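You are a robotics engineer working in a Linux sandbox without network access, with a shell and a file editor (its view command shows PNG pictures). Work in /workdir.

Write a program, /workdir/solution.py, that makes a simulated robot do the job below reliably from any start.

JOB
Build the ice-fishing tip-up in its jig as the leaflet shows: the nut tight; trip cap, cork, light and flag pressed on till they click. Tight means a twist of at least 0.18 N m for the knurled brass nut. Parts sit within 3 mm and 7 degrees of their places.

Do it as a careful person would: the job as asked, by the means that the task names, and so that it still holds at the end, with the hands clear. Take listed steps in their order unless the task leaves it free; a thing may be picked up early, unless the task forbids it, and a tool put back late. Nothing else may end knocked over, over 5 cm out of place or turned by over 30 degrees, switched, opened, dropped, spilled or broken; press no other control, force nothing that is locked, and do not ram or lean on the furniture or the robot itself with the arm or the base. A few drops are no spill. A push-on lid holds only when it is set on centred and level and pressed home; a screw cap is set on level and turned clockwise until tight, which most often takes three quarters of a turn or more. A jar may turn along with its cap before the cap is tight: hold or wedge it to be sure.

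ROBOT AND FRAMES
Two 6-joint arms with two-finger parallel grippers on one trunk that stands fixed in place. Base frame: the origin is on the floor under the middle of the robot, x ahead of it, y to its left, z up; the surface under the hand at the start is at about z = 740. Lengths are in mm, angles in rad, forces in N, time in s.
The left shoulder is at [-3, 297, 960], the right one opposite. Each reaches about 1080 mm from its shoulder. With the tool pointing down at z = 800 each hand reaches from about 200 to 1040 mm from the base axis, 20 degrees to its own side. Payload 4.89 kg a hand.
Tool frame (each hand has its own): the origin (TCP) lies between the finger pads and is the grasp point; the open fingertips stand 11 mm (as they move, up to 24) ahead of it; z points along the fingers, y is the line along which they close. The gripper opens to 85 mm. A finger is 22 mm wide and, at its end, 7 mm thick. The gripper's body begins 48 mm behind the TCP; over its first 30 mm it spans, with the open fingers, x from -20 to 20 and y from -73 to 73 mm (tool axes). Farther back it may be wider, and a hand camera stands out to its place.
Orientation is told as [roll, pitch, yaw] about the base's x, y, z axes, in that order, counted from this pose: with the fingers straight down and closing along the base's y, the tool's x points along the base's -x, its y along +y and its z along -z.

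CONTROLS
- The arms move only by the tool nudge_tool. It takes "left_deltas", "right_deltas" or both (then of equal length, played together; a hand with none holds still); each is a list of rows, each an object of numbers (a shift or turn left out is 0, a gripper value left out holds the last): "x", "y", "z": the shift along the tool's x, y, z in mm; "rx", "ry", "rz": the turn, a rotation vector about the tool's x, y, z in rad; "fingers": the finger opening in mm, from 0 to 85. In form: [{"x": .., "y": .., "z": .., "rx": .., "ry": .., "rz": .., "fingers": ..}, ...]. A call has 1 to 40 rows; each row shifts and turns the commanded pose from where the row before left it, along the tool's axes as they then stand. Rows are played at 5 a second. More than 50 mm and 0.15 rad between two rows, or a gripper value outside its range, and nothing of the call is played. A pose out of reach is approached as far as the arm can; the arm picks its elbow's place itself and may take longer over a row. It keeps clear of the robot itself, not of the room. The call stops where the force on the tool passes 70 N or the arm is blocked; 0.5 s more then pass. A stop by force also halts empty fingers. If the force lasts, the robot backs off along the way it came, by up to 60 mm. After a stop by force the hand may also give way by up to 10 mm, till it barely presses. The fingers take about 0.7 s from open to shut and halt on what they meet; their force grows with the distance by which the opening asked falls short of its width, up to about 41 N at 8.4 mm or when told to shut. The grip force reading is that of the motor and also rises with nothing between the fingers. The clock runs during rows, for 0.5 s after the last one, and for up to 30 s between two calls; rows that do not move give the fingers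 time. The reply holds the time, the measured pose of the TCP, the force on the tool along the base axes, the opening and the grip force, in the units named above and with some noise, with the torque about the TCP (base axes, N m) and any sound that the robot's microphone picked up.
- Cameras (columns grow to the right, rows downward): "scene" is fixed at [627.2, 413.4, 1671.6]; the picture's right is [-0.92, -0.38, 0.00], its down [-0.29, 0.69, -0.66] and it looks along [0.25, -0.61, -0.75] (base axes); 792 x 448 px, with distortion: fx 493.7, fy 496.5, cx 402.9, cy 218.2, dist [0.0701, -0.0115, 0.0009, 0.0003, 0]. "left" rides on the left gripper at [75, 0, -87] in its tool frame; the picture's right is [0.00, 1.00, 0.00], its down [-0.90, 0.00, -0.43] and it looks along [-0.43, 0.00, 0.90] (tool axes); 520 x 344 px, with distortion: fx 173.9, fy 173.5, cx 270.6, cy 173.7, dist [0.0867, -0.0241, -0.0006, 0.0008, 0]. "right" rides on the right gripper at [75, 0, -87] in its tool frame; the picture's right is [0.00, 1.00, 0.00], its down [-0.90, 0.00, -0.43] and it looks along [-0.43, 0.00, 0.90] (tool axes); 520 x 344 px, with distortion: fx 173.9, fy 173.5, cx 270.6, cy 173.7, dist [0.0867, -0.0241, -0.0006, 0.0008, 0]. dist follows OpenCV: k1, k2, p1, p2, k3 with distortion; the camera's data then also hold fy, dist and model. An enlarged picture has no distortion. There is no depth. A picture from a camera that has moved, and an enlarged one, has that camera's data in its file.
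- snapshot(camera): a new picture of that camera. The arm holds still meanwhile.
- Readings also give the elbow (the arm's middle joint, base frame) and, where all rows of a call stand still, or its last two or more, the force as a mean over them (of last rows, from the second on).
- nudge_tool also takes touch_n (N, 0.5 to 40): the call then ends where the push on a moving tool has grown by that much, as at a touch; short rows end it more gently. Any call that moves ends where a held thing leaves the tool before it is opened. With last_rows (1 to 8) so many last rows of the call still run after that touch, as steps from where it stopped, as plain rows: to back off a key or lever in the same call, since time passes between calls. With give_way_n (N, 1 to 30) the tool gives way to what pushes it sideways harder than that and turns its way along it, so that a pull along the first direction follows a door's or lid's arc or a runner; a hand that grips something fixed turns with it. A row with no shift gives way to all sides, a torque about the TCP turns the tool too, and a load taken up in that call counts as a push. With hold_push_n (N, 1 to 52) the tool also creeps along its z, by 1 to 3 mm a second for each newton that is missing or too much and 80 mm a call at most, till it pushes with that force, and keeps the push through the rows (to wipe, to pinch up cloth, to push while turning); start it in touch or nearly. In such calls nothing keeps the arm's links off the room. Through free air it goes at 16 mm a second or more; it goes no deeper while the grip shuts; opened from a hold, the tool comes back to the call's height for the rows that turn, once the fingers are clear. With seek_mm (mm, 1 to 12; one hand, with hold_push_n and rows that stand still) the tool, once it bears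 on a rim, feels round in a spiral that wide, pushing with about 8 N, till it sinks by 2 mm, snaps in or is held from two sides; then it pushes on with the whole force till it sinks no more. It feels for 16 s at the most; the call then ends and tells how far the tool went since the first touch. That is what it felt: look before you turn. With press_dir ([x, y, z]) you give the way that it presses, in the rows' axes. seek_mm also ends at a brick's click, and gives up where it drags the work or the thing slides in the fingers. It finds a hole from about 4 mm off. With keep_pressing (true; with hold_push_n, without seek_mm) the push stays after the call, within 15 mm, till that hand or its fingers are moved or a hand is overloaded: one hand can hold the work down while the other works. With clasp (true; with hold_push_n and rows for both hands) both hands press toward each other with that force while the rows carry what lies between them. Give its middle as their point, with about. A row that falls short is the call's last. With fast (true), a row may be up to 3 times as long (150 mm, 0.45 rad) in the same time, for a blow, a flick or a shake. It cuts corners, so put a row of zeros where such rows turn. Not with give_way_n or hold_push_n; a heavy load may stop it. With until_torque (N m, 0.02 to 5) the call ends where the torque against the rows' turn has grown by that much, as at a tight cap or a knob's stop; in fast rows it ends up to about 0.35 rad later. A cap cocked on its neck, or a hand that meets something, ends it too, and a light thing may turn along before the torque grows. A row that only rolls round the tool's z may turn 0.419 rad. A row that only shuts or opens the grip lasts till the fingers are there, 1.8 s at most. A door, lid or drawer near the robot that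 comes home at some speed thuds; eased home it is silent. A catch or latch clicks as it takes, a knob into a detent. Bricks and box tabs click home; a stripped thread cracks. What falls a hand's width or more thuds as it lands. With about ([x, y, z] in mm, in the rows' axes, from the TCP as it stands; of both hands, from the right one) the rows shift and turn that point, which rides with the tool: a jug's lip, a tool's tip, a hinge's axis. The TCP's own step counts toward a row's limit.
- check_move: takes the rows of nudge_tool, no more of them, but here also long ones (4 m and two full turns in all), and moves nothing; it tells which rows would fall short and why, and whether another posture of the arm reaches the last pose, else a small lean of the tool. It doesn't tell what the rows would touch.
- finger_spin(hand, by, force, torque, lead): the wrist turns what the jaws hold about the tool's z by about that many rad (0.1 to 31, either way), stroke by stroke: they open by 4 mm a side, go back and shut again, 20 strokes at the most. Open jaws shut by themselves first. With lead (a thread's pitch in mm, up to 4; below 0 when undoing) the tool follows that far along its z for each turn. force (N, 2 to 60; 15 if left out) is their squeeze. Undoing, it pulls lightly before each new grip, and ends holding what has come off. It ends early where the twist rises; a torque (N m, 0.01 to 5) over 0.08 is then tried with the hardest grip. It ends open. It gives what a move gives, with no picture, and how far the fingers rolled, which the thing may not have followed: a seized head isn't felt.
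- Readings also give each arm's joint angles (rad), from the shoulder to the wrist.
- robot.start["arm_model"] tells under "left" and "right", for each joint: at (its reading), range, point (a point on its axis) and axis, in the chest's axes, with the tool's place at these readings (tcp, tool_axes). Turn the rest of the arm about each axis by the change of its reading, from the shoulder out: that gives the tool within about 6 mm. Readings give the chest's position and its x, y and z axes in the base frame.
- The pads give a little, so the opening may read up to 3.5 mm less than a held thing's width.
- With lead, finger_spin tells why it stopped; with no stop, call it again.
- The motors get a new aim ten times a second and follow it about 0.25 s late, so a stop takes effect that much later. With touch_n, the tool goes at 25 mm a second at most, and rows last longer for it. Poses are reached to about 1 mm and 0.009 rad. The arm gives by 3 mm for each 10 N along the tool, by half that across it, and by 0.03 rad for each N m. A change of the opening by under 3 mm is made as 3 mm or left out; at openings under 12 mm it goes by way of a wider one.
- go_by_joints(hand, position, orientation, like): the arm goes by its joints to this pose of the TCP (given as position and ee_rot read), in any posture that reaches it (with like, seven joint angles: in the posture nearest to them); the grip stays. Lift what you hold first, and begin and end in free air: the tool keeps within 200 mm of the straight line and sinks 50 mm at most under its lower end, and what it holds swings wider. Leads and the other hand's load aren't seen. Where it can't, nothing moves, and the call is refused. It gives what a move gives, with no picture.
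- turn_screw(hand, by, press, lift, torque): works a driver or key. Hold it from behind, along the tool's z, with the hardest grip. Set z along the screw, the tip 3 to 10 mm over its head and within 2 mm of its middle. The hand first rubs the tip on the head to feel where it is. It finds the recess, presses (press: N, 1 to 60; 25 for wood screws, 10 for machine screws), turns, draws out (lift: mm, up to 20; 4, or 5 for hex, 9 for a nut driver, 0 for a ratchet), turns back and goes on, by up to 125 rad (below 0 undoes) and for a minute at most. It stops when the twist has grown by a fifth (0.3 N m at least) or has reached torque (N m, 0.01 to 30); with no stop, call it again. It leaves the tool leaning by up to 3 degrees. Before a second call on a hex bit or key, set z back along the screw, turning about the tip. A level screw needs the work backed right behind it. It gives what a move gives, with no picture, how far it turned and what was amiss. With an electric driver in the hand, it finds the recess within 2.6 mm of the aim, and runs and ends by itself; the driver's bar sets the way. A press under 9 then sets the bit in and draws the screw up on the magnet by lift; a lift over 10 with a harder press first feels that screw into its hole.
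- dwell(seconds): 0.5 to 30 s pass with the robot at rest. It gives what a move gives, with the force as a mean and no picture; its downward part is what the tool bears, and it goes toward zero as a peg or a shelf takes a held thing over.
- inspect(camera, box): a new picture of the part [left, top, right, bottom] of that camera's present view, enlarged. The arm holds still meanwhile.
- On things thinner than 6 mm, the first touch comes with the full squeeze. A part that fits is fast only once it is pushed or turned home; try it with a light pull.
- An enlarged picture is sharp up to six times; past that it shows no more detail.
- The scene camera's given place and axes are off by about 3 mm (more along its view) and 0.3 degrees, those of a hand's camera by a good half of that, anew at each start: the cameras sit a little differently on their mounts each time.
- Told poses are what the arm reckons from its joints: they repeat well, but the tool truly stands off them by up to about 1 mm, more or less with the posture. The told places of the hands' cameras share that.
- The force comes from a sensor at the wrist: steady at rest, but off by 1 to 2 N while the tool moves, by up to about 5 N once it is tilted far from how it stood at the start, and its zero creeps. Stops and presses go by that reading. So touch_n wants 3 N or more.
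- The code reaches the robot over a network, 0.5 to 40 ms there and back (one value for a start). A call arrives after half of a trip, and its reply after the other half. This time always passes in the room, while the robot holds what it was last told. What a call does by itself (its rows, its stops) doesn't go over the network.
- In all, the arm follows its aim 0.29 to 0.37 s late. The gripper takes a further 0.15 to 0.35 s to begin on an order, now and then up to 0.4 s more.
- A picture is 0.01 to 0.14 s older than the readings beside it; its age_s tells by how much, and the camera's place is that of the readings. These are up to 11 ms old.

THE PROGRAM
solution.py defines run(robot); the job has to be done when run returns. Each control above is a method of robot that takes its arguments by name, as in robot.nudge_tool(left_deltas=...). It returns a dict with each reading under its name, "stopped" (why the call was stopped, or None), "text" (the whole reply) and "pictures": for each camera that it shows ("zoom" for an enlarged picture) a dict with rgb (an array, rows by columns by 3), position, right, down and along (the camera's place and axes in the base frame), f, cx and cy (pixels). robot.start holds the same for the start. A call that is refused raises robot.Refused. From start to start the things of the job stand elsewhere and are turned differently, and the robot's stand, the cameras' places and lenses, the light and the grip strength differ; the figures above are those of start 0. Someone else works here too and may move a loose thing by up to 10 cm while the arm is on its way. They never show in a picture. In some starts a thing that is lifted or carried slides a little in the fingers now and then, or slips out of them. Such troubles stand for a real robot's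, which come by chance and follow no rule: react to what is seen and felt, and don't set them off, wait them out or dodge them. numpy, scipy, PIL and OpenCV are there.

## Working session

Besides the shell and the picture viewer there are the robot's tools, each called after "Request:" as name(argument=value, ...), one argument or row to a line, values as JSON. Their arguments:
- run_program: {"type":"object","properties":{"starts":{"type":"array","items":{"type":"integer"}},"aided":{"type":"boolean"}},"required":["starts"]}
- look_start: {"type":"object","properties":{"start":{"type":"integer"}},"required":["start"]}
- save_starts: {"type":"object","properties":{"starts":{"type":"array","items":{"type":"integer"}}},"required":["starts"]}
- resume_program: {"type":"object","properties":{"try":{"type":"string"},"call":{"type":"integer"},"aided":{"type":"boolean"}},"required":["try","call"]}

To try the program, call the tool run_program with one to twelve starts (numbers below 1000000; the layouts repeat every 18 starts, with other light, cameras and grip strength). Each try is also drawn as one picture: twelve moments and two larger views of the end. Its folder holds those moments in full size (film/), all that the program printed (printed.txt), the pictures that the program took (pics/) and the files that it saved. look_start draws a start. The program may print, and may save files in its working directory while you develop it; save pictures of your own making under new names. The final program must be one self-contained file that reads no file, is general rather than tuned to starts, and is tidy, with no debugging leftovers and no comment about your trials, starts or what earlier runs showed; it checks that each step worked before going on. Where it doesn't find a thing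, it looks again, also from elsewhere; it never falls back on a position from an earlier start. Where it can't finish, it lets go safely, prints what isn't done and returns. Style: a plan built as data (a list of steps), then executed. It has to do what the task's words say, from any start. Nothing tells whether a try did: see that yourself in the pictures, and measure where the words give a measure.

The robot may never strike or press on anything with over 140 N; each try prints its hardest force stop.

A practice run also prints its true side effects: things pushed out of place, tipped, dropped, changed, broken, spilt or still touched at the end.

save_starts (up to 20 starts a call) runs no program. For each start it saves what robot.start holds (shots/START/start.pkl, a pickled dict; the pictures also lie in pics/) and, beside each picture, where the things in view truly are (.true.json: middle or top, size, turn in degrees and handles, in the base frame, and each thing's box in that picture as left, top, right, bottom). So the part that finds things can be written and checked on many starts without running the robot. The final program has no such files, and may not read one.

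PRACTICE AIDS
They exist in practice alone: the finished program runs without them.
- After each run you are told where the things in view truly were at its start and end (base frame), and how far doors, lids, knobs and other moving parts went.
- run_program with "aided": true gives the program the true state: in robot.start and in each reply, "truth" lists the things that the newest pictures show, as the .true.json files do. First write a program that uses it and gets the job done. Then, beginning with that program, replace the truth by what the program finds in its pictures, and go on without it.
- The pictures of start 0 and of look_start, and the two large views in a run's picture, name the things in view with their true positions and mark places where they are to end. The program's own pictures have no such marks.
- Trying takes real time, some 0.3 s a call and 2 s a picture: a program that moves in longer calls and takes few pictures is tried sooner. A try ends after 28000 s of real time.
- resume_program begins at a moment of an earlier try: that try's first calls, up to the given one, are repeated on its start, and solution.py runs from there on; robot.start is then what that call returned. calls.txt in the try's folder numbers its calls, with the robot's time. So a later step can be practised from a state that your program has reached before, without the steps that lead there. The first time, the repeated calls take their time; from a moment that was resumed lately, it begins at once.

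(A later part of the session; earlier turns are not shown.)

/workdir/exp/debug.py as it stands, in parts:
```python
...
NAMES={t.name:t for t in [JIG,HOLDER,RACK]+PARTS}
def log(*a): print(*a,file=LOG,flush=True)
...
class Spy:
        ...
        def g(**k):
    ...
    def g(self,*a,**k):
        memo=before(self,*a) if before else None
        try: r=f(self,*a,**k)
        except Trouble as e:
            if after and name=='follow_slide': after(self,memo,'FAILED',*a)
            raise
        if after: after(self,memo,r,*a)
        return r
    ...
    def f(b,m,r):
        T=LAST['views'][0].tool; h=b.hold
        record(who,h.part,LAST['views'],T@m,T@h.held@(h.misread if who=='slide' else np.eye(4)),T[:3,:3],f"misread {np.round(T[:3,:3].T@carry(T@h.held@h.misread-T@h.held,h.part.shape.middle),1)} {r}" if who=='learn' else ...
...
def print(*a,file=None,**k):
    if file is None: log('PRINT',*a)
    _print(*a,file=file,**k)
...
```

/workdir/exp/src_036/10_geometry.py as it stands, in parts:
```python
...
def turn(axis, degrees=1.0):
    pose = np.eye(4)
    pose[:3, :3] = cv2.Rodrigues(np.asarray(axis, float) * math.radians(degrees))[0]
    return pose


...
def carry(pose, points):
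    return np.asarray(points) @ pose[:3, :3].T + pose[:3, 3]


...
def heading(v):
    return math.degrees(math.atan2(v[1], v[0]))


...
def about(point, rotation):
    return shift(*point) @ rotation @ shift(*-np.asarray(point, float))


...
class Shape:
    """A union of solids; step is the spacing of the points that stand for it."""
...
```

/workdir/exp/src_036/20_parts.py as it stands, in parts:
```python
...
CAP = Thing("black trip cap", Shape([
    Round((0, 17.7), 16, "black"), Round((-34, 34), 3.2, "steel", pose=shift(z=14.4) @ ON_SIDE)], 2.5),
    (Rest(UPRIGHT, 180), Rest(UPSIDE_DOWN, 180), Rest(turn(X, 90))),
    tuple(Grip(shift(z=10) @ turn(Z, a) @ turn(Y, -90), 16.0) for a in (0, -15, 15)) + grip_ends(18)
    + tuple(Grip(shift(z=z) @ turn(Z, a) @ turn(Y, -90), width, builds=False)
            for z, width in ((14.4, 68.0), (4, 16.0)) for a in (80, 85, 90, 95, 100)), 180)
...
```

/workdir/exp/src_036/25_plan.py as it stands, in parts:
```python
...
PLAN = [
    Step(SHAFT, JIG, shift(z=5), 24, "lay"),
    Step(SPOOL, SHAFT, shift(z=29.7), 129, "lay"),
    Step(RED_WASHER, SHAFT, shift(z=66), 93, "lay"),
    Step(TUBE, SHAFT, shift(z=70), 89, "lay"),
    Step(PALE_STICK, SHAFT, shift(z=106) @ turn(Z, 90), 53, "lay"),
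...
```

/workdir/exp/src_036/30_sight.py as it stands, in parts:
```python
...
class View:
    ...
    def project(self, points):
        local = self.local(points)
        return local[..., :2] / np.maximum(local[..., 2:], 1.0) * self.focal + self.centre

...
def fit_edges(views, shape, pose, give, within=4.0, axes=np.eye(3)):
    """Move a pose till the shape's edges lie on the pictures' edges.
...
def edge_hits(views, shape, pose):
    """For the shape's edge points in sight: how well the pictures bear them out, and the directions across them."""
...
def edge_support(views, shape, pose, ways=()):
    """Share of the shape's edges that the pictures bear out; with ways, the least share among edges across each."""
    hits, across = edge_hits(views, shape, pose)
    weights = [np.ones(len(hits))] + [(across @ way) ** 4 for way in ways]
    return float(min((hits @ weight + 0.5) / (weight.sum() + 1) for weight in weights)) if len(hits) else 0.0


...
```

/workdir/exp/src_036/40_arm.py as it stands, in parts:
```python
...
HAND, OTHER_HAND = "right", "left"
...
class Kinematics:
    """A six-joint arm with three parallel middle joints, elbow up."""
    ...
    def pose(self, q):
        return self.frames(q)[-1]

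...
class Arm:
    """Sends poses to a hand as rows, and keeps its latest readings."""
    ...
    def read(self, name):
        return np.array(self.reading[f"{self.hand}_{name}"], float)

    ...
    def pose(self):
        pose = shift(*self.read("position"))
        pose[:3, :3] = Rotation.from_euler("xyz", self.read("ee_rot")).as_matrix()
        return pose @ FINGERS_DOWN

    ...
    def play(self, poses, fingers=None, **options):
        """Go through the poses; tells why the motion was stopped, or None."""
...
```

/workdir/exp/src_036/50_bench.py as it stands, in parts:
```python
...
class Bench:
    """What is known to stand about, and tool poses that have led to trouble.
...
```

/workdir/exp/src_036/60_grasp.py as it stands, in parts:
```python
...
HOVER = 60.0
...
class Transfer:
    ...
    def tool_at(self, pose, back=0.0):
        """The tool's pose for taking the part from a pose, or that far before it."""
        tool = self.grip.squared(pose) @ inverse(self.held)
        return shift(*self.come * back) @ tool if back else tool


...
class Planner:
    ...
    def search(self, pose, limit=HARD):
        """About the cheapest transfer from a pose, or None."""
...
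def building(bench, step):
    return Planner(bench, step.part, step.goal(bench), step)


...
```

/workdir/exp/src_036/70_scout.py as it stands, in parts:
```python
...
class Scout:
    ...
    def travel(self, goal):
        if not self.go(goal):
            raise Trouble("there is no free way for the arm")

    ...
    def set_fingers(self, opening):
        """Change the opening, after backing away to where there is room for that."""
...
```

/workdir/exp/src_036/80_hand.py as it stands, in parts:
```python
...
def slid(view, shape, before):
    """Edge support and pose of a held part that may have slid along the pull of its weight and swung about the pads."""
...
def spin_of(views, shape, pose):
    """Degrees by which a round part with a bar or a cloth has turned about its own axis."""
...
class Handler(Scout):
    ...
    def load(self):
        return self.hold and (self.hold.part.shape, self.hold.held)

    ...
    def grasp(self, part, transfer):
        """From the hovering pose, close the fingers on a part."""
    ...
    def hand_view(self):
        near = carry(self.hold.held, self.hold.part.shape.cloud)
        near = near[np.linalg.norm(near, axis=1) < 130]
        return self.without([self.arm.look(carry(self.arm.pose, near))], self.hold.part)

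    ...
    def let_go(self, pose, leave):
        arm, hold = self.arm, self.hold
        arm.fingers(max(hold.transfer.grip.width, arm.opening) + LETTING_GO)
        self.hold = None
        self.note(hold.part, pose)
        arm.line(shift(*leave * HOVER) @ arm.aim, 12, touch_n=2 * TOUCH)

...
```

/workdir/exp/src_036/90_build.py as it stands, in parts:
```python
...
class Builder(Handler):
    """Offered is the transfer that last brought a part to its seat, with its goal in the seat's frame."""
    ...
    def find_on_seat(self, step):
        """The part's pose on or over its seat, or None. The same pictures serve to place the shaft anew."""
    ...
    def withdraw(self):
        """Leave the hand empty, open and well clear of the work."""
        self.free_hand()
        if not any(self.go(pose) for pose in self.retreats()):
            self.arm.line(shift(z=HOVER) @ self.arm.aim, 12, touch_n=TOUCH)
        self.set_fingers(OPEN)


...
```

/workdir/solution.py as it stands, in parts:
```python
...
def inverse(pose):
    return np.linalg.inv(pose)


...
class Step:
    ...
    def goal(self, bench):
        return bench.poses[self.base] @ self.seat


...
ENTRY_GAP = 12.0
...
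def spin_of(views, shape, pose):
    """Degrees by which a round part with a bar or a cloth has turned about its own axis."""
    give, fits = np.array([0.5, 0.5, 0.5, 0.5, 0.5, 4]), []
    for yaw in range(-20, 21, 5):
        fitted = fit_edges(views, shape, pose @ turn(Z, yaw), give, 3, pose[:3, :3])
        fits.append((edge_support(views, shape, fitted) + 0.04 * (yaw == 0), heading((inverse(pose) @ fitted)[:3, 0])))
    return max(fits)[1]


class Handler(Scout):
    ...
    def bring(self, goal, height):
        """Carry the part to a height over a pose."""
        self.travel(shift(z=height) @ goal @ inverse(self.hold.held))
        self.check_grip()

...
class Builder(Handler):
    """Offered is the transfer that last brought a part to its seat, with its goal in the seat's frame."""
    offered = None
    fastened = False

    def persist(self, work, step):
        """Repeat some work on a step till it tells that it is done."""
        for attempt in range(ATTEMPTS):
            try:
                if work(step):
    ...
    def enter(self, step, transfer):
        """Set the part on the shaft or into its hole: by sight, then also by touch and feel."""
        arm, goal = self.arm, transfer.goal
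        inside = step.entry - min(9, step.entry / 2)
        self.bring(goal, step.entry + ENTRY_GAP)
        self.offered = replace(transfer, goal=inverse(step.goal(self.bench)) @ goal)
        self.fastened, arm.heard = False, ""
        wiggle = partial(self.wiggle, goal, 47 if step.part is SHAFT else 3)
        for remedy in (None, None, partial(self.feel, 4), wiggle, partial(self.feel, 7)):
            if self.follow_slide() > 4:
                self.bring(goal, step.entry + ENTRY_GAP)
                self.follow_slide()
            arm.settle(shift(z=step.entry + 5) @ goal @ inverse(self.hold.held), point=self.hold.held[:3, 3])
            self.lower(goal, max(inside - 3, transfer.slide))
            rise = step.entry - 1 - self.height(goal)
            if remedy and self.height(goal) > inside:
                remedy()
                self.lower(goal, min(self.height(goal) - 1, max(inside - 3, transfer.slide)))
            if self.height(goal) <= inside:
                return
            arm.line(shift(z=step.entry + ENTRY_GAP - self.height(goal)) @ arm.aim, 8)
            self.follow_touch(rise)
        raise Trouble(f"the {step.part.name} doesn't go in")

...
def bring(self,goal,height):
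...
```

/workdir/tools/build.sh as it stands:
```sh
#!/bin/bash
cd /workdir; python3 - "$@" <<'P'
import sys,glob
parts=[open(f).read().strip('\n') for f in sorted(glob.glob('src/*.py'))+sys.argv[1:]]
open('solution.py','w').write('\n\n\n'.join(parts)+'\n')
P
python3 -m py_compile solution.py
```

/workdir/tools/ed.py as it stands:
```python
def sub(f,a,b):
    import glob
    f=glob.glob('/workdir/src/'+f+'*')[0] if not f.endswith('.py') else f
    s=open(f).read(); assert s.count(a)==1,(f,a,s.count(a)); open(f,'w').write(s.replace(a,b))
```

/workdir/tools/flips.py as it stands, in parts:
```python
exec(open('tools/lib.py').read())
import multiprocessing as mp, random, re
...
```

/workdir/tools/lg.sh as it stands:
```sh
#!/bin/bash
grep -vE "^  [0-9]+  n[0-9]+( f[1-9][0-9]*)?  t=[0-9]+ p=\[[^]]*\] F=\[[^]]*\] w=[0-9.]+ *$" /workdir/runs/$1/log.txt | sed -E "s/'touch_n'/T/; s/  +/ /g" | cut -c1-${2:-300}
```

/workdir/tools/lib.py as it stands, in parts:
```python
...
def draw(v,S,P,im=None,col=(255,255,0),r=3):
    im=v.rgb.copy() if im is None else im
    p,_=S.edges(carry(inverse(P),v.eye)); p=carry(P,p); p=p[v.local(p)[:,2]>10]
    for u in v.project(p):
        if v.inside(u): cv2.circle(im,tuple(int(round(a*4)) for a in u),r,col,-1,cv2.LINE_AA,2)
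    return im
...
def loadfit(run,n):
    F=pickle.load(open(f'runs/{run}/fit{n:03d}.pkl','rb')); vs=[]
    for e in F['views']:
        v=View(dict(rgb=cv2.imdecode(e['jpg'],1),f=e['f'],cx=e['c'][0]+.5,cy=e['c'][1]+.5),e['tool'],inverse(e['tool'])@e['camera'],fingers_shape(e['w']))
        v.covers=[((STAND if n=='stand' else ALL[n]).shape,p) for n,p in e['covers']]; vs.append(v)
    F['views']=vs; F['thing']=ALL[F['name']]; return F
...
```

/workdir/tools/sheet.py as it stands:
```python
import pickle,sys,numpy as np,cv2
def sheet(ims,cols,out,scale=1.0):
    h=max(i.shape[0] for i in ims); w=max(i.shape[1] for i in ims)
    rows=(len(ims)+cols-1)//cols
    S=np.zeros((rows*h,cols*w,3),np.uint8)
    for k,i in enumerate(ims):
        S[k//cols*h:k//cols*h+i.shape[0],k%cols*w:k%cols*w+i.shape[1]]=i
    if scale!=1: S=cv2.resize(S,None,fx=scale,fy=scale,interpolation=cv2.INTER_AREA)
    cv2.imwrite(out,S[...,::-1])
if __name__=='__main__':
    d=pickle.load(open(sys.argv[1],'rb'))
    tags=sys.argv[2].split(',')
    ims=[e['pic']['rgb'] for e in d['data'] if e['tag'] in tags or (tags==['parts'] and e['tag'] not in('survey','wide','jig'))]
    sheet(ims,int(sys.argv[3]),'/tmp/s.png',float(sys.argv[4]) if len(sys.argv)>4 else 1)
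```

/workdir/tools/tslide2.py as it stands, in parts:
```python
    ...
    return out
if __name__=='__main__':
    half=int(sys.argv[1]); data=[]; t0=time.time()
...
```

View /tmp/a.png

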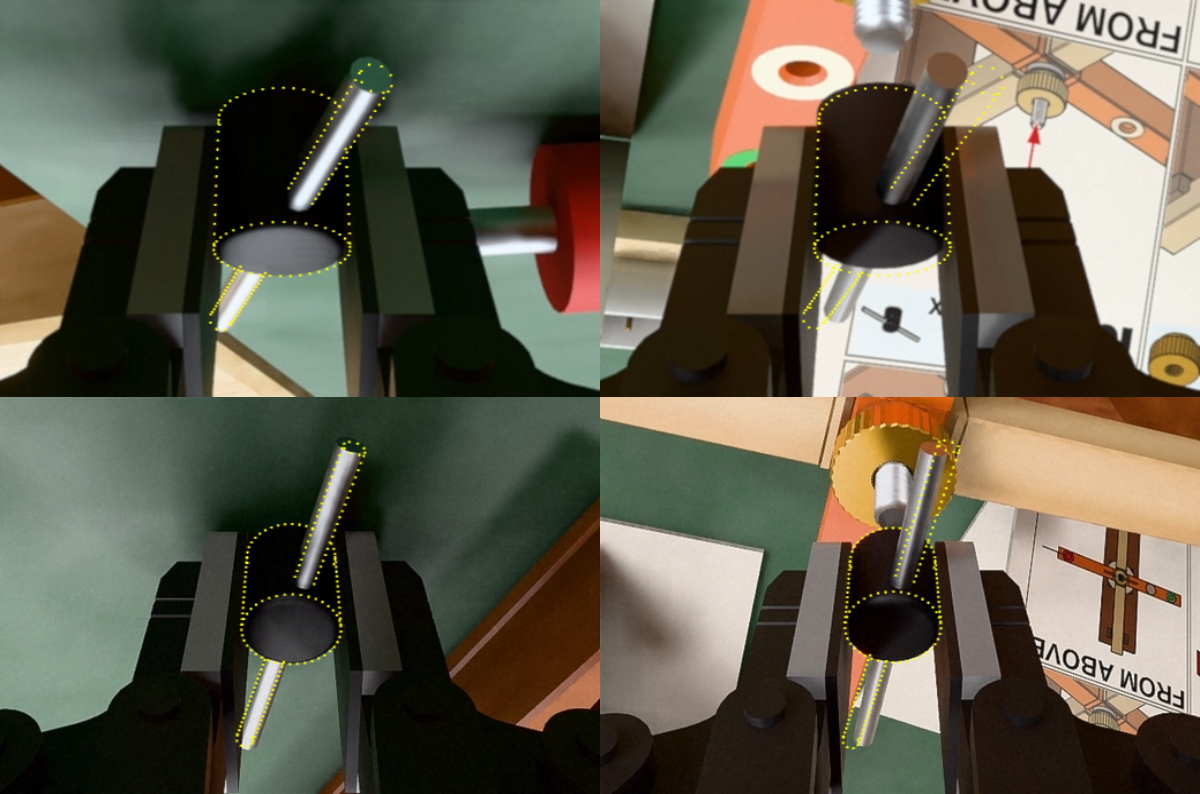

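```bash
cd /workdir; grep -n "STEP 9" runs/036_start4/log.txt; cat > /tmp/x.py <<'E'
def run(robot):
    robot=Spy(robot); S=pickle.load(open('/workdir/runs/036_start4/state_build9.pkl','rb'))
    K=Kinematics.__new__(Kinematics); K.__dict__.update(S['kin'])
    b=Builder.__new__(Builder); arm=b.arm=Arm.__new__(Arm)
    arm.robot,arm.hand,arm.reading,arm.lens,arm.mount,arm.heard=robot,HAND,robot.start,S['lens'],S['mount'],''
    arm.aim=arm.pose
    b.bench=Bench(K,{NAMES[n]:p for n,p in S['poses'].items()},S['stands'],S['mat'])
    st=PLAN[8]; pose=b.find_on_seat(st); t=building(b.bench,st).search(pose); log(t.cost,np.round(t.tool_at(pose),2))
    b.set_fingers(t.opening); b.travel(t.tool_at(pose,HOVER)); b.grasp(CAP,t)
    c=pose[:3,3]; start=arm.aim
    for a in (-2,-4,-6,-9,-12):
        arm.play([about(c,turn(Z,a))@start]*3); b.hand_view()
        log('turn',a,arm.read('wrist_torque'),arm.read('force'),arm.heard[-100:])
    arm.play([about(c,turn(Z,-6))@start]*3)
    b.let_go(pose,t.leave); b.find_on_seat(st); b.withdraw()
E
bash tools/build.sh exp/debug.py /tmp/x.py
```

```text
609:STEP 9 hook cork call 656
```

Request:
resume_program(
  try="036_start4",
  call=656,
  aided=true,
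)

```text
start 4: the program ran to its end; ended at 1752 s after 29 calls; force stops 0; side effects: none; picture: runs/037_start4/film.png
truly, at the start (base frame, mm): spool shaft middle [910.0, -510.0, 824.0], turned -90.0 degrees; line spool middle [779.0, -445.0, 758.0], turned -78.0 degrees; red drag washer middle [870.0, -40.0, 756.0], turned -90.0 degrees; black guide tube middle [808.0, -542.0, 758.0], turned -161.0 degrees; pale cross stick middle [662.0, -73.0, 750.0], turned -100.0 degrees; orange flag stick middle [814.0, -3.0, 750.0], turned -92.0 degrees; steel top washer middle [870.0, 15.0, 756.0], turned -90.0 degrees; knurled brass nut middle [984.0, -400.0, 747.0], turned -24.0 degrees; black trip cap middle [652.0, -591.0, 749.0], turned 53.0 degrees; red signal flag middle [735.0, -612.0, 746.0], turned 67.0 degrees; green strike light middle [790.0, -343.0, 749.0], turned 93.0 degrees; hook cork middle [725.0, -297.0, 749.0], turned 32.0 degrees
truly, at the end (base frame, mm): spool shaft middle [890.0, -285.0, 825.0], turned -93.0 degrees; line spool middle [890.0, -285.0, 793.0], turned 70.0 degrees; red drag washer middle [890.0, -285.0, 813.0], turned 173.0 degrees; black guide tube middle [890.0, -285.0, 833.0], turned -82.0 degrees; pale cross stick middle [890.0, -285.0, 861.0], turned 90.0 degrees; orange flag stick middle [890.0, -285.0, 861.0], turned -180.0 degrees; steel top washer middle [890.0, -285.0, 873.0], turned -165.0 degrees; knurled brass nut middle [890.0, -285.0, 882.0], turned -126.0 degrees; black trip cap middle [890.0, -285.0, 904.0], turned -174.0 degrees; red signal flag middle [735.0, -611.0, 747.0], turned 69.0 degrees; green strike light middle [829.0, -280.0, 749.0], turned 78.0 degrees; hook cork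 middle [823.0, -537.0, 749.0], turned 12.0 degrees
```

```bash
cd /workdir; grep -E "^turn|FIT|f0|f26" runs/037_start4/log.txt | cut -c1-200; grep -B3 -A3 "slide" exp/debug.py | head -30 | cut -c1-220
```

```text
FIT 1 seat cap moved [-0.2 -0.1 -0.9] [0.2 0.1 3.4] edge 0.77/0.74 at [ 890.1 -284.7  893.2] err [ 0.1  0.2 -1.9] yaw 3.2/-174.0 askew False fastened False
  10  n1 f0  t=1729 p=[889.7, -284.9, 916.7] F=[0.9, 0.0, 0.6] w=15.8 
turn -2 [0.05 0.17 0.23] [ 1.3 -0.4  1.1] 7]
turn -4 [-0.03  0.12  0.22] [2.  0.  0.5] 7]
turn -6 [-0.09  0.15  0.22] [ 1.3 -0.1 -0.1] 7]
turn -9 [-0.05  0.18  0.24] [ 0.7 -0.3  0.8] 2]
turn -12 [-0.04  0.16  0.31] [ 1.2 -0.1  1.3] 2]
  22  n1 f26  t=1738 p=[889.5, -284.7, 916.6] F=[1.3, 0.1, 0.7] w=25.7 
FIT 2 seat cap moved [-0.4 -0.1 -1. ] [0.2 0.  3.4] edge 0.78/0.75 at [ 889.9 -284.7  893.2] err [-0.1  0.2 -2. ] yaw 3.2/-174.0 askew False fastened False
        memo=before(self,*a) if before else None
        try: r=f(self,*a,**k)
        except Trouble as e:
            if after and name=='follow_slide': after(self,memo,'FAILED',*a)
            raise
        if after: after(self,memo,r,*a)
        return r
--
def say(name,show=lambda *a:''): return lambda b,*a: log(f'> {name}',show(b,*a),f'[{time.time()-T0:.0f}s]')
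def tdesc(b,part,tr,*a):
    t=tr.tool_at(b.bench.poses[part]); u=tr.goal@inverse(tr.held)
    return f"{part.name} cost {tr.cost:.1f} w{tr.grip.width:.0f}{' skew' if tr.grip.skew is not None else ''} tilt {angle_between(t[:3,2],-Z):.0f}/{angle_between(u[:3,2],-Z):.0f} slide {tr.slide} goal {np.round(tr.goal[:
around(Handler,'take',say('take',tdesc)); around(Scout,'locate',say('locate',lambda b,t:t.name))
for n in ('enter','set_down','feel','wiggle','lay_anew','screw_anew','press_on_top','search','look_again','withdraw','drag','make_way'): around(Builder,n,say(n))
around(Scout,'close_looks',None,lambda b,m,r,*a:LAST.update(views=r))
--
def held_after(who):
    def f(b,m,r):
        T=LAST['views'][0].tool; h=b.hold
        record(who,h.part,LAST['views'],T@m,T@h.held@(h.misread if who=='slide' else np.eye(4)),T[:3,:3],f"misread {np.round(T[:3,:3].T@carry(T@h.held@h.misread-T@h.held,h.part.shape.middle),1)} {r}" if who=='learn' else
    return f
around(Handler,'learn_hold',lambda b:b.hold.held,held_after('learn'))
around(Handler,'follow_slide',lambda b:b.hold.held@b.hold.misread,held_after('slide'))
def seat_after(b,m,r,st):
    vs=b.without(LAST['views'],st.part); record('seat',st.part,vs,m,m if r is None else r,note='NOT FOUND' if r is None else f'askew {is_askew(inverse(m)@r)} fastened {b.fastened}')
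around(Builder,'find_on_seat',lambda b,st:st.goal(b.bench),seat_after)
```

```bash
cd /workdir; cat > tools/spin.py <<'E'
exec(open('tools/lib.py').read())
import re,multiprocessing as mp
jobs=[]
for d in sorted(glob.glob('runs/0[23]*_start*')):
    if not os.path.exists(d+'/log.txt'): continue
    last={}
    for l in open(d+'/log.txt'):
        if m:=re.match(r'FIT (\d+) slide (cap|flag)',l): last.setdefault(m[2],[]).append(int(m[1]))
        if (m:=re.match(r'FIT (\d+) seat (cap|flag).* yaw (\S+)/(-?[\d.]+).*fastened True',l)) and len(last.get(m[2],[]))==1: jobs.append((os.path.basename(d),last.pop(m[2])[0],float(m[4])))
def scan(views,shape,pose):
    yaws=np.arange(-21,21.1,1.5); give=np.array([.5,.5,.5,.5,.5,.01])
    return yaws,np.array([edge_support(views,shape,fit_edges(views,shape,pose@turn(Z,a),give,1.5,pose[:3,:3])) for a in yaws])
def one(j):
    run,n,tr=j; F=loadfit(run,n); t=F['thing']; v=F['views']
    P=slid(v[0],t.shape,F['pose'])[1]; per=t.period
    true=(tr-heading(P[:3,0])+per/2)%per-per/2; out=[]
    for off in (0,-4,6):
        Q=P@turn(Z,off); out.append((true-off,spin_of(v,t.shape,Q),scan(v,t.shape,Q)))
    return run,n,t.name,out
if __name__=='__main__':
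    print(len(jobs))
    with mp.Pool(2) as p: R=p.map(one,jobs,2)
    pickle.dump(R,open('exp/spin.pkl','wb'))
E
time OMP_NUM_THREADS=1 OPENBLAS_NUM_THREADS=1 python tools/spin.py; cat > /tmp/s.py <<'E'
import pickle,numpy as np
from scipy.ndimage import gaussian_filter1d as g
R=pickle.load(open('/workdir/exp/spin.pkl','rb'))
for part in ('cap','flag'):
  rows=[r for r in R if part in r[2]]; print(part,len(rows))
  def rep(name,f):
    E=np.array([[f(o)-o[0] for o in r[3]] for r in rows]); print(f'{name:16s} rms',np.round(np.sqrt((E**2).mean(0)),1),'max',np.round(np.abs(E).max(0),1),'>4:',(np.abs(E)>4).sum(0))
  rep('none',lambda o:0); rep('current',lambda o:o[1])
  for s in (0.3,1,1.5,2.2):
    for pen in (0,0.003,0.008): rep(f's{s} p{pen}',lambda o:o[2][0][np.argmax(g(o[2][1],s,mode='nearest')-pen*np.abs(o[2][0]))])
E
python /tmp/s.py
```

```text
34
cap 19
none             rms [2.1 4.6 6.3] max [ 6.1 10.1  9.2] >4: [ 1  9 16]
current          rms [3.  2.6 2.9] max [8.  4.7 6.1] >4: [3 3 3]
s0.3 p0          rms [2.2 2.1 2.2] max [4.1 5.1 4.1] >4: [1 2 1]
s0.3 p0.003      rms [2.2 2.1 2.2] max [4.1 5.1 4.1] >4: [1 2 1]
s0.3 p0.008      rms [2.2 2.2 2.2] max [4.1 5.1 4.1] >4: [1 2 1]
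s1 p0            rms [2. 2. 2.] max [4.1 4.3 4.1] >4: [1 1 1]
s1 p0.003        rms [1.9 2.  2.1] max [4.1 4.3 4.1] >4: [1 1 1]
s1 p0.008        rms [1.9 2.3 3. ] max [4.1 4.9 9.2] >4: [1 2 2]
s1.5 p0          rms [2. 2. 2.] max [4.1 4.3 4.1] >4: [1 1 1]
s1.5 p0.003      rms [1.9 2.1 2.1] max [4.1 4.3 4.1] >4: [1 1 1]
s1.5 p0.008      rms [1.7 2.6 2.9] max [3.2 5.8 9.2] >4: [0 3 1]
s2.2 p0          rms [2.1 2.2 2.1] max [4.1 4.3 4.1] >4: [1 1 1]
s2.2 p0.003      rms [2.  2.2 2.3] max [4.1 5.1 4.7] >4: [1 2 2]
s2.2 p0.008      rms [1.9 3.  3.4] max [4.6 6.6 7.7] >4: [1 4 5]
flag 15
none             rms [1.1 4.4 5.8] max [2.1 6.1 8.1] >4: [ 0  9 14]
current          rms [1.2 4.4 3.8] max [ 2.6 14.2  9. ] >4: [0 3 4]
s0.3 p0          rms [6.7 6.1 8.2] max [19.1 18.1 26.6] >4: [4 5 4]
s0.3 p0.003      rms [1.2 2.7 4.1] max [ 3.4  7.6 10.1] >4: [0 2 4]
s0.3 p0.008      rms [1.1 2.7 3.7] max [2.1 7.6 8.1] >4: [0 2 4]
s1 p0            rms [5.8 5.8 7.7] max [17.6 18.1 26.6] >4: [4 4 4]
s1 p0.003        rms [1.  3.1 3.6] max [2.1 7.6 8.1] >4: [0 3 3]
s1 p0.008        rms [1.1 2.6 3.7] max [2.1 6.1 8.1] >4: [0 2 4]
s1.5 p0          rms [6.2 5.8 7.8] max [19.1 18.1 26.6] >4: [4 4 4]
s1.5 p0.003      rms [1.1 3.  3.6] max [2.1 6.1 8.1] >4: [0 3 3]
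s1.5 p0.008      rms [1.1 2.7 3.7] max [2.1 6.1 8.1] >4: [0 2 4]
s2.2 p0          rms [6.5 6.1 7.8] max [20.6 18.1 26.6] >4: [4 4 4]
s2.2 p0.003      rms [1.1 2.9 3.6] max [2.1 6.1 8.1] >4: [0 3 3]
s2.2 p0.008      rms [1.1 3.  3.8] max [2.1 6.1 8.1] >4: [0 2 4]
real	1m26.038s
user	2m41.005s
sys	0m0.147s
```

```bash
cd /workdir; python - <<'E'
exec(open('tools/ed.py').read())
sub('80','''    give, fits = np.array([0.5, 0.5, 0.5, 0.5, 0.5, 4]), []
    for yaw in range(-20, 21, 5):
        fitted = fit_edges(views, shape, pose @ turn(Z, yaw), give, 3, pose[:3, :3])
        fits.append((edge_support(views, shape, fitted) + 0.04 * (yaw == 0), heading((inverse(pose) @ fitted)[:3, 0])))
    return max(fits)[1]
''','''    yaws, give = np.arange(-24, 25, 1.5), np.array([0.5, 0.5, 0.5, 0.5, 0.5, 0.01])
    fits = (fit_edges(views, shape, pose @ turn(Z, yaw), give, 1.5, pose[:3, :3]) for yaw in yaws)
    supports = np.convolve([edge_support(views, shape, fit) for fit in fits], (0.3, 0.4, 0.3), "same")
    return yaws[np.argmax(supports - 0.003 * np.abs(yaws))]
''')
sub('90','''        self.bring(goal, step.entry + ENTRY_GAP)
        self.offered = replace(transfer, goal=inverse(step.goal(self.bench)) @ goal)
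        self.fastened, arm.heard = False, ""
''','''        self.offered = replace(transfer, goal=inverse(step.goal(self.bench)) @ goal)
        self.fastened, arm.heard = False, ""
        self.bring(goal, step.entry + ENTRY_GAP)
''')
sub('90','"""Offered is the transfer that last brought a part to its seat,','"""Offered is the transfer that last took a part toward its seat,')
E
printf 'def run(robot):\n    robot.dwell(seconds=20)\n' > solution.py
```

```text
(no output)
```

Request:
resume_program(
  try="036_start12",
  call=98,
  aided=true,
)

```text
start 12: the program ran to its end; ended at 243 s after 1 calls; force stops 0; side effects: tipup shaft is still touched; picture: runs/038_start12/film.png
truly, at the start (base frame, mm): spool shaft middle [910.0, -460.0, 824.0], turned -90.0 degrees; line spool middle [858.0, -679.0, 758.0], turned -139.0 degrees; red drag washer middle [870.0, 10.0, 756.0], turned -90.0 degrees; black guide tube middle [694.0, -262.0, 758.0], turned 168.0 degrees; pale cross stick middle [654.0, 31.0, 750.0], turned -101.0 degrees; orange flag stick middle [759.0, -158.0, 750.0], turned -95.0 degrees; steel top washer middle [870.0, 65.0, 756.0], turned -90.0 degrees; knurled brass nut middle [710.0, -460.0, 747.0], turned 125.0 degrees; black trip cap middle [968.0, -371.0, 749.0], turned -58.0 degrees; red signal flag middle [959.0, -592.0, 746.0], turned 167.0 degrees; green strike light middle [879.0, -322.0, 754.0], turned -5.0 degrees; hook cork middle [874.0, -596.0, 749.0], turned -165.0 degrees
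truly, at the end (base frame, mm): spool shaft middle [855.0, -324.0, 990.0], turned -90.0 degrees; line spool middle [858.0, -679.0, 758.0], turned -139.0 degrees; red drag washer middle [870.0, 10.0, 756.0], turned -90.0 degrees; black guide tube middle [694.0, -262.0, 758.0], turned 168.0 degrees; pale cross stick middle [654.0, 31.0, 750.0], turned -101.0 degrees; orange flag stick middle [759.0, -158.0, 750.0], turned -95.0 degrees; steel top washer middle [870.0, 65.0, 756.0], turned -90.0 degrees; knurled brass nut middle [710.0, -460.0, 747.0], turned 125.0 degrees; black trip cap middle [968.0, -371.0, 749.0], turned -58.0 degrees; red signal flag middle [959.0, -592.0, 746.0], turned 167.0 degrees; green strike light middle [784.0, -351.0, 749.0], turned 167.0 degrees; hook cork middle [874.0, -596.0, 749.0], turned -165.0 degrees; carburetor leaflet middle [1131.0, -475.0, 873.0], turned 90.0 degrees; tip-up leaflet middle [1067.0, -10.0, 873.0], turned -100.0 degrees
```

```bash
cd /workdir; for r in 036_start6 036_start9 036_start12; do grep -B5 -m1 "shaft has slipped" runs/$r/log.txt | sed -E "s/'touch_n'/T/; s/  +/ /g" | cut -c1-190; echo; done; grep -hoE "Setback: .*" runs/03[1236]_start*/printed.txt runs/034_start*/printed.txt | sort | uniq -c | sort -rn | head -30
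```

```text
 71 n1 t=174 p=[909.3, -461.5, 892.1] F=[0.0, -0.4, 0.3] w=23.8 
 72 n1 t=175 p=[909.4, -460.7, 893.1] F=[-0.3, -0.1, 0.7] w=23.8 
 73 n1 f0 t=176 p=[909.4, -460.7, 893.0] F=[-0.2, -0.3, 0.7] w=7.9 
FIT 5 learn shaft moved [-0.2 -0.4 -0.1] [-0.4 -0.1 -0. ] edge 0.79/0.41 at [ 910.9 -461.1 745.1] err [-0. -1.3 0.3] misread [-1.6 -0. 1.3] None
 75 n7 t=178 p=[909.5, -460.5, 953.0] F=[-0.4, -0.1, 0.3] w=0.0 stopped in row 7: the held thing left the tool; the commanded pose is now the measured one
PRINT Setback: the spool shaft has slipped out.

FIT 2 hover shaft moved [-0. -0.2 0. ] [ 0.1 -0.1 -0. ] edge 0.88/0.68 at [ 910. -459.9 745. ] err [-0.4 0. 0.3] 
 51 n11 {T: 7.0} t=130 p=[909.3, -459.8, 892.7] F=[0.8, -0.9, 1.2] w=24.1 
 52 n1 f0 t=131 p=[909.3, -459.9, 892.8] F=[0.6, -1.0, 1.9] w=8.1 
FIT 3 learn shaft moved [-0.1 -0. -0.1] [-0. -0. -0.] edge 0.82/0.77 at [ 910.1 -460.1 745.1] err [-0.3 -0.1 0.3] misread [-1.2 -0. 1.9] None
 54 n7 t=133 p=[909.6, -460.1, 953.1] F=[0.2, -0.1, 1.4] w=0.0 stopped in row 7: the held thing left the tool; the commanded pose is now the measured one
PRINT Setback: the spool shaft has slipped out.

 152 n14 t=354 p=[704.9, -312.4, 826.9] F=[-0.5, -0.1, -0.3] w=24.4 
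FIT 9 hover shaft moved [ 0.1 -0. -0. ] [ 0. 0. -0.] edge 0.58/0.58 at [ 801.9 -285.7 756.7] err [-1.3 0.3 -0.9] 
 154 n11 {T: 7.0} t=358 p=[703.6, -301.5, 768.0] F=[-0.8, -0.1, 0.1] w=24.4 
 155 n1 f0 t=359 p=[703.6, -301.5, 767.9] F=[-0.7, -0.2, 0.4] w=8.1 
 156 n7 t=360 p=[705.2, -308.8, 811.5] F=[-0.8, 0.1, -1.0] w=0.0 stopped in row 6: the held thing left the tool; the commanded pose is now the measured one
PRINT Setback: the spool shaft has slipped out.

     71 Setback: injected drop.
     10 Setback: the green strike light isn't found.
      9 Setback: there is no room to move the fingers.
      9 Setback: the hook cork isn't found.
      7 Setback: there is no way to take the spool shaft.
      7 Setback: there is no way to take the orange flag stick.
      6 Setback: there is no way to take the black trip cap.
      6 Setback: the spool shaft has slipped out.
      6 Setback: the knurled brass nut has slipped out.
      5 Setback: the part has slipped out on the way.
      4 Setback: the spool shaft isn't found.
      3 Setback: the green strike light wasn't grasped.
      3 Setback: the black trip cap wasn't grasped.
      2 Setback: the spool shaft doesn't go in.
      2 Setback: the orange flag stick wasn't grasped.
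      2 Setback: the line spool has slipped out.
      2 Setback: the line spool has moved.
      1 Setback: there is no free way for the arm.
      1 Setback: the steel top washer wasn't grasped.
      1 Setback: the steel top washer isn't found.
      1 Setback: the spool shaft has moved.
      1 Setback: the pale cross stick wasn't grasped.
      1 Setback: the pale cross stick has slipped out.
      1 Setback: the pale cross stick has moved.
      1 Setback: the orange flag stick has slipped out.
      1 Setback: the green strike light has moved.
```

```bash
cd /workdir; for r in 036_start0 036_start4; do bash tools/lg.sh $r 160 | awk '/INJECT drop spool shaft/{p=1} /STEP 1 /{p=0} p' | grep -E "take|confirm|PRINT|> (drag|feel|wiggle|make)|slide shaft|lower \[(12|[0-9]\.)" | sed -E 's/moved \[[^]]*\] \[[^]]*\] //' | cut -c1-130 | head -34; echo; done
```

```text
PRINT Setback: injected drop.
FIT 4 confirm shaft edge 0.17/0.13 at [ 851. -243.9 742.1] err [122.3 26.1 71.3] n1 score 0.17 up [-0. -0. 1.]
FIT 5 confirm shaft edge 0.50/0.40 at [ 804.9 -254.2 755.7] err [-1.7 0.6 -0.4] n2 score 0.50 up [-0.5 0.9 -0.1]
> take spool shaft cost 2.1 w8 tilt 45/49 slide 0.0 goal [ 889.1 -234.3 745.4] [464s]
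FIT 8 slide shaft edge 0.69/0.52 at [ 889.3 -234.7 781.8] err [-0.5 0.5 1. ] shift 0.4
 lower [12] from [ 0.3 -0.5 28.7] lean [-0.3 0.1 -0.1] height 24.2
FIT 9 slide shaft edge 0.73/0.59 at [ 889.6 -233.7 780.4] err [-0.4 0.4 -0.4] shift 0.8
 lower [12] from [-0. 0.5 29. ] lean [-0.2 -0.1 -0. ] height 22.8
FIT 10 slide shaft edge 0.71/0.60 at [ 889. -233.8 780.9] err [-0.6 0.8 -0.8] shift 0.8
 lower [12] from [ 0. 0.2 29.2] lean [ 0.1 0.1 -0.1] height 23.3
> feel [508s]
 lower [12] from [-1.9 -1.2 22.2] lean [ 0.3 -0.5 1.9] height 22.4
FIT 11 slide shaft edge 0.85/0.83 at [ 890.9 -231.6 781.9] err [-0.5 0.5 0.6] shift 5.5
FIT 12 slide shaft edge 0.85/0.67 at [ 888. -232.6 781.2] err [-0.4 0.6 -0.6] shift 0.0
 lower [12] from [-0.6 -0.7 28.7] lean [ 0.4 0.3 -0.2] height 23.4
> wiggle [542s]
 lower [12] from [ 0.4 -0.2 22. ] lean [ 0.1 -0.3 33.6] height 22.1
FIT 13 slide shaft edge 0.78/0.45 at [ 889.5 -234.5 780.1] err [-0.3 0.4 -0.6] shift 0.5
 lower [12] from [-0.4 -0.2 29.3] lean [ 0.1 0.1 -0.2] height 23.3
> feel [556s]
 lower [12] from [-2.3 -0.6 21.7] lean [ 0.5 -0. 2.4] height 21.8
PRINT Setback: the spool shaft doesn't go in.
FIT 15 confirm shaft edge 0.51/0.45 at [ 800.3 -256. 756.8] err [-1.2 0.6 -3.4] n1 score 0.44 up [ 0.1 1. -0.1]
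FIT 16 confirm shaft edge 0.67/0.64 at [ 799.2 -255.3 756.8] err [-2.3 0. -1.1] n6 score 0.57 up [-1. 0. -0.1]
> take spool shaft cost 6.3 w8 tilt 46/51 slide 0.0 goal [ 889.1 -234.3 745.4] [707s]
FIT 19 slide shaft edge 0.73/0.70 at [ 889.3 -234. 780.7] err [-0.4 -0.3 -0.1] shift 0.3
 lower [12] from [ 0.2 0.3 29.3] lean [ 0.3 -0.1 -0.2] height 21.9
FIT 20 slide shaft edge 0.68/0.42 at [ 886.7 -233.9 779.9] err [-0.9 0.7 -0.9] shift 1.2
 lower [12] from [-0.2 -0.4 29.7] lean [-0.3 0.2 0.1] height 23.7
FIT 21 slide shaft edge 0.79/0.60 at [ 892.5 -234.9 780.1] err [ 0.4 0.1 -0.7] shift 1.3
 lower [12] from [ 0.1 -0.6 29.1] lean [ 0. -0.2 0.2] height 21.8
> feel [751s]

PRINT Setback: injected drop.
FIT 4 confirm shaft edge 0.13/0.08 at [ 885.2 -285.6 745. ] err [-79.2 0.1 57.2] n1 score 0.13 up [0. 0. 1.]
FIT 5 confirm shaft edge 0.03/0.03 at [1043.9 -526.2 757.2] err [ 17.7 -191.4 -15.2] n2 score 0.00 up [-1. 0. -0.1]
FIT 6 confirm shaft edge 0.29/0.25 at [1035.7 -282.5 761.3] err [-7.2 -0.1 0.4] n4 score 0.25 up [-0.5 0.9 0.1]
FIT 7 confirm shaft edge 0.54/0.43 at [ 923.2 -253.6 717.1] err [-42.1 -45.9 -37.7] n2 score 0.46 up [-0.5 0.9 0.2]
> make_way [760s]
> drag [778s]
PRINT Setback: there is no way to take the spool shaft.
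FIT 8 confirm shaft edge 0.66/0.59 at [ 922. -253.6 718.6] err [-42.8 -45.9 -36.2] n1 score 0.66 up [-0.5 0.9 0.2]
> make_way [821s]
> drag [836s]
FIT 9 confirm shaft edge 0.10/0.06 at [ 944.3 -268.9 752. ] err [-19.5 -61.2 -2.8] n1 score 0.00 up [-0.5 0.9 0.2]
FIT 10 confirm shaft edge 0.11/0.06 at [828.6 8.7 756.8] err [-101.5 223.3 -15.6] n4 score 0.00 up [-1. 0. -0.1]
FIT 11 confirm shaft edge 0.24/0.17 at [1038.5 -284.2 756.3] err [ -4.2 8.9 -15.9] n2 score 0.24 up [-0.9 0.5 -0.1]
FIT 12 confirm shaft edge 0.21/0.16 at [1037.5 -287.5 759.7] err [ -5.1 7.1 -13.1] n4 score 0.21 up [-1. 0. -0.1]
FIT 13 confirm shaft edge 0.59/0.46 at [ 889.4 -285.8 791.4] err [0.8 0. 0.3] n4 score 0.51 up [-0.5 0.8 -0.3]
> take spool shaft cost 5.8 w8 tilt 27/39 slide 0.0 goal [ 764.4 -243.7 755.8] [1137s]
FIT 15 confirm shaft edge 0.52/0.48 at [ 758. -245. 756.] err [-0.3 1. -1.4] n1 score 0.45 up [ 0.9 0.4 -0.1]
FIT 16 confirm shaft edge 0.43/0.36 at [ 758.3 -245.1 755.8] err [-0.9 0.8 -0.3] n6 score 0.43 up [-0.5 0.9 -0.1]
FIT 17 confirm shaft edge 0.50/0.42 at [ 758.4 -245.1 756. ] err [-0.4 0.7 -2.7] n6 score 0.43 up [-0.4 0.9 -0.1]
FIT 18 confirm shaft edge 0.46/0.38 at [ 757.8 -244.9 755.9] err [-0.4 1.1 -1.4] n6 score 0.46 up [-0.5 0.9 -0.1]
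> take spool shaft cost 2.4 w8 tilt 45/50 slide 0.0 goal [ 889.8 -284.8 744.7] [1480s]
FIT 21 slide shaft edge 0.63/0.63 at [ 889.8 -284.5 780.6] err [0.6 0.9 0.9] shift 0.4
 lower [12] from [ 0.5 0.3 29.2] lean [-0.1 -0.3 -0. ] height 21.4
FIT 22 slide shaft edge 0.58/0.52 at [ 888.4 -285.5 782.5] err [-1.8 -0.1 1.8] shift 0.5
 lower [12] from [-0.2 0.1 29. ] lean [-0.1 -0.1 0.1] height 26.1
FIT 23 slide shaft edge 0.53/0.32 at [ 894.6 -282.3 778.2] err [ 2.7 2.1 -0.6] shift 0.9
 lower [12] from [ 0.4 -0. 29.4] lean [-0.1 -0.1 0.1] height 13.0
```

```bash
cd /workdir; cat > /tmp/c.py <<'E'
exec(open('tools/lib.py').read())
rows=[]
for run,n in (('036_start0',5),('036_start0',16),('036_start4',18),('036_start12',8)):
  F=loadfit(run,n); t=F['thing']; P=F['out']; vs=F['views']
  foot=Shape(t.shape.solids[:2],1.5); give=np.array([.7,.7,.7,.1,.1,.01])
  yaws=np.arange(-45,45,5); fits=[fit_edges(vs,foot,P@turn(Z,a),give,2,P[:3,:3]) for a in yaws]
  s=np.array([(edge_hits(vs,foot,Q)[0]-0.3).sum() for Q in fits]); print(run,n,len(vs),np.round(s).astype(int),yaws[s.argmax()])
  ims=[]
  for v in vs[:2]:
    c=np.clip(v.project(carry(P,Z*14)).astype(int),45,v.size-45)
    for Q in (None,P,fits[s.argmax()]):
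        im=v.rgb if Q is None else draw(v,foot,Q,r=1,col=(0,0,255)); ims.append(cv2.resize(im[c[1]-45:c[1]+45,c[0]-45:c[0]+45],(200,200),interpolation=cv2.INTER_CUBIC))
  rows.append(np.hstack(ims))
cv2.imwrite('/tmp/a.png',np.vstack(rows)[:,:,::-1])
E
python /tmp/c.py
```

```text
036_start0 5 4 [370 317 302 286 319 336 295 275 248 243 237 230 259 253 283 295 319 319] -45
036_start0 16 2 [123 117 131 137 150 166 179 163 185 217 213 234 167 148 128 121 121 115] 10
036_start4 18 4 [208 162 155 180 186 224 244 256 325 340 366 320 236 206 205 199 207 209] 5
036_start12 8 2 [161 159 150 167 179 178 185 206 188 251 208 181 170 158 161 150 134 151] 0
```

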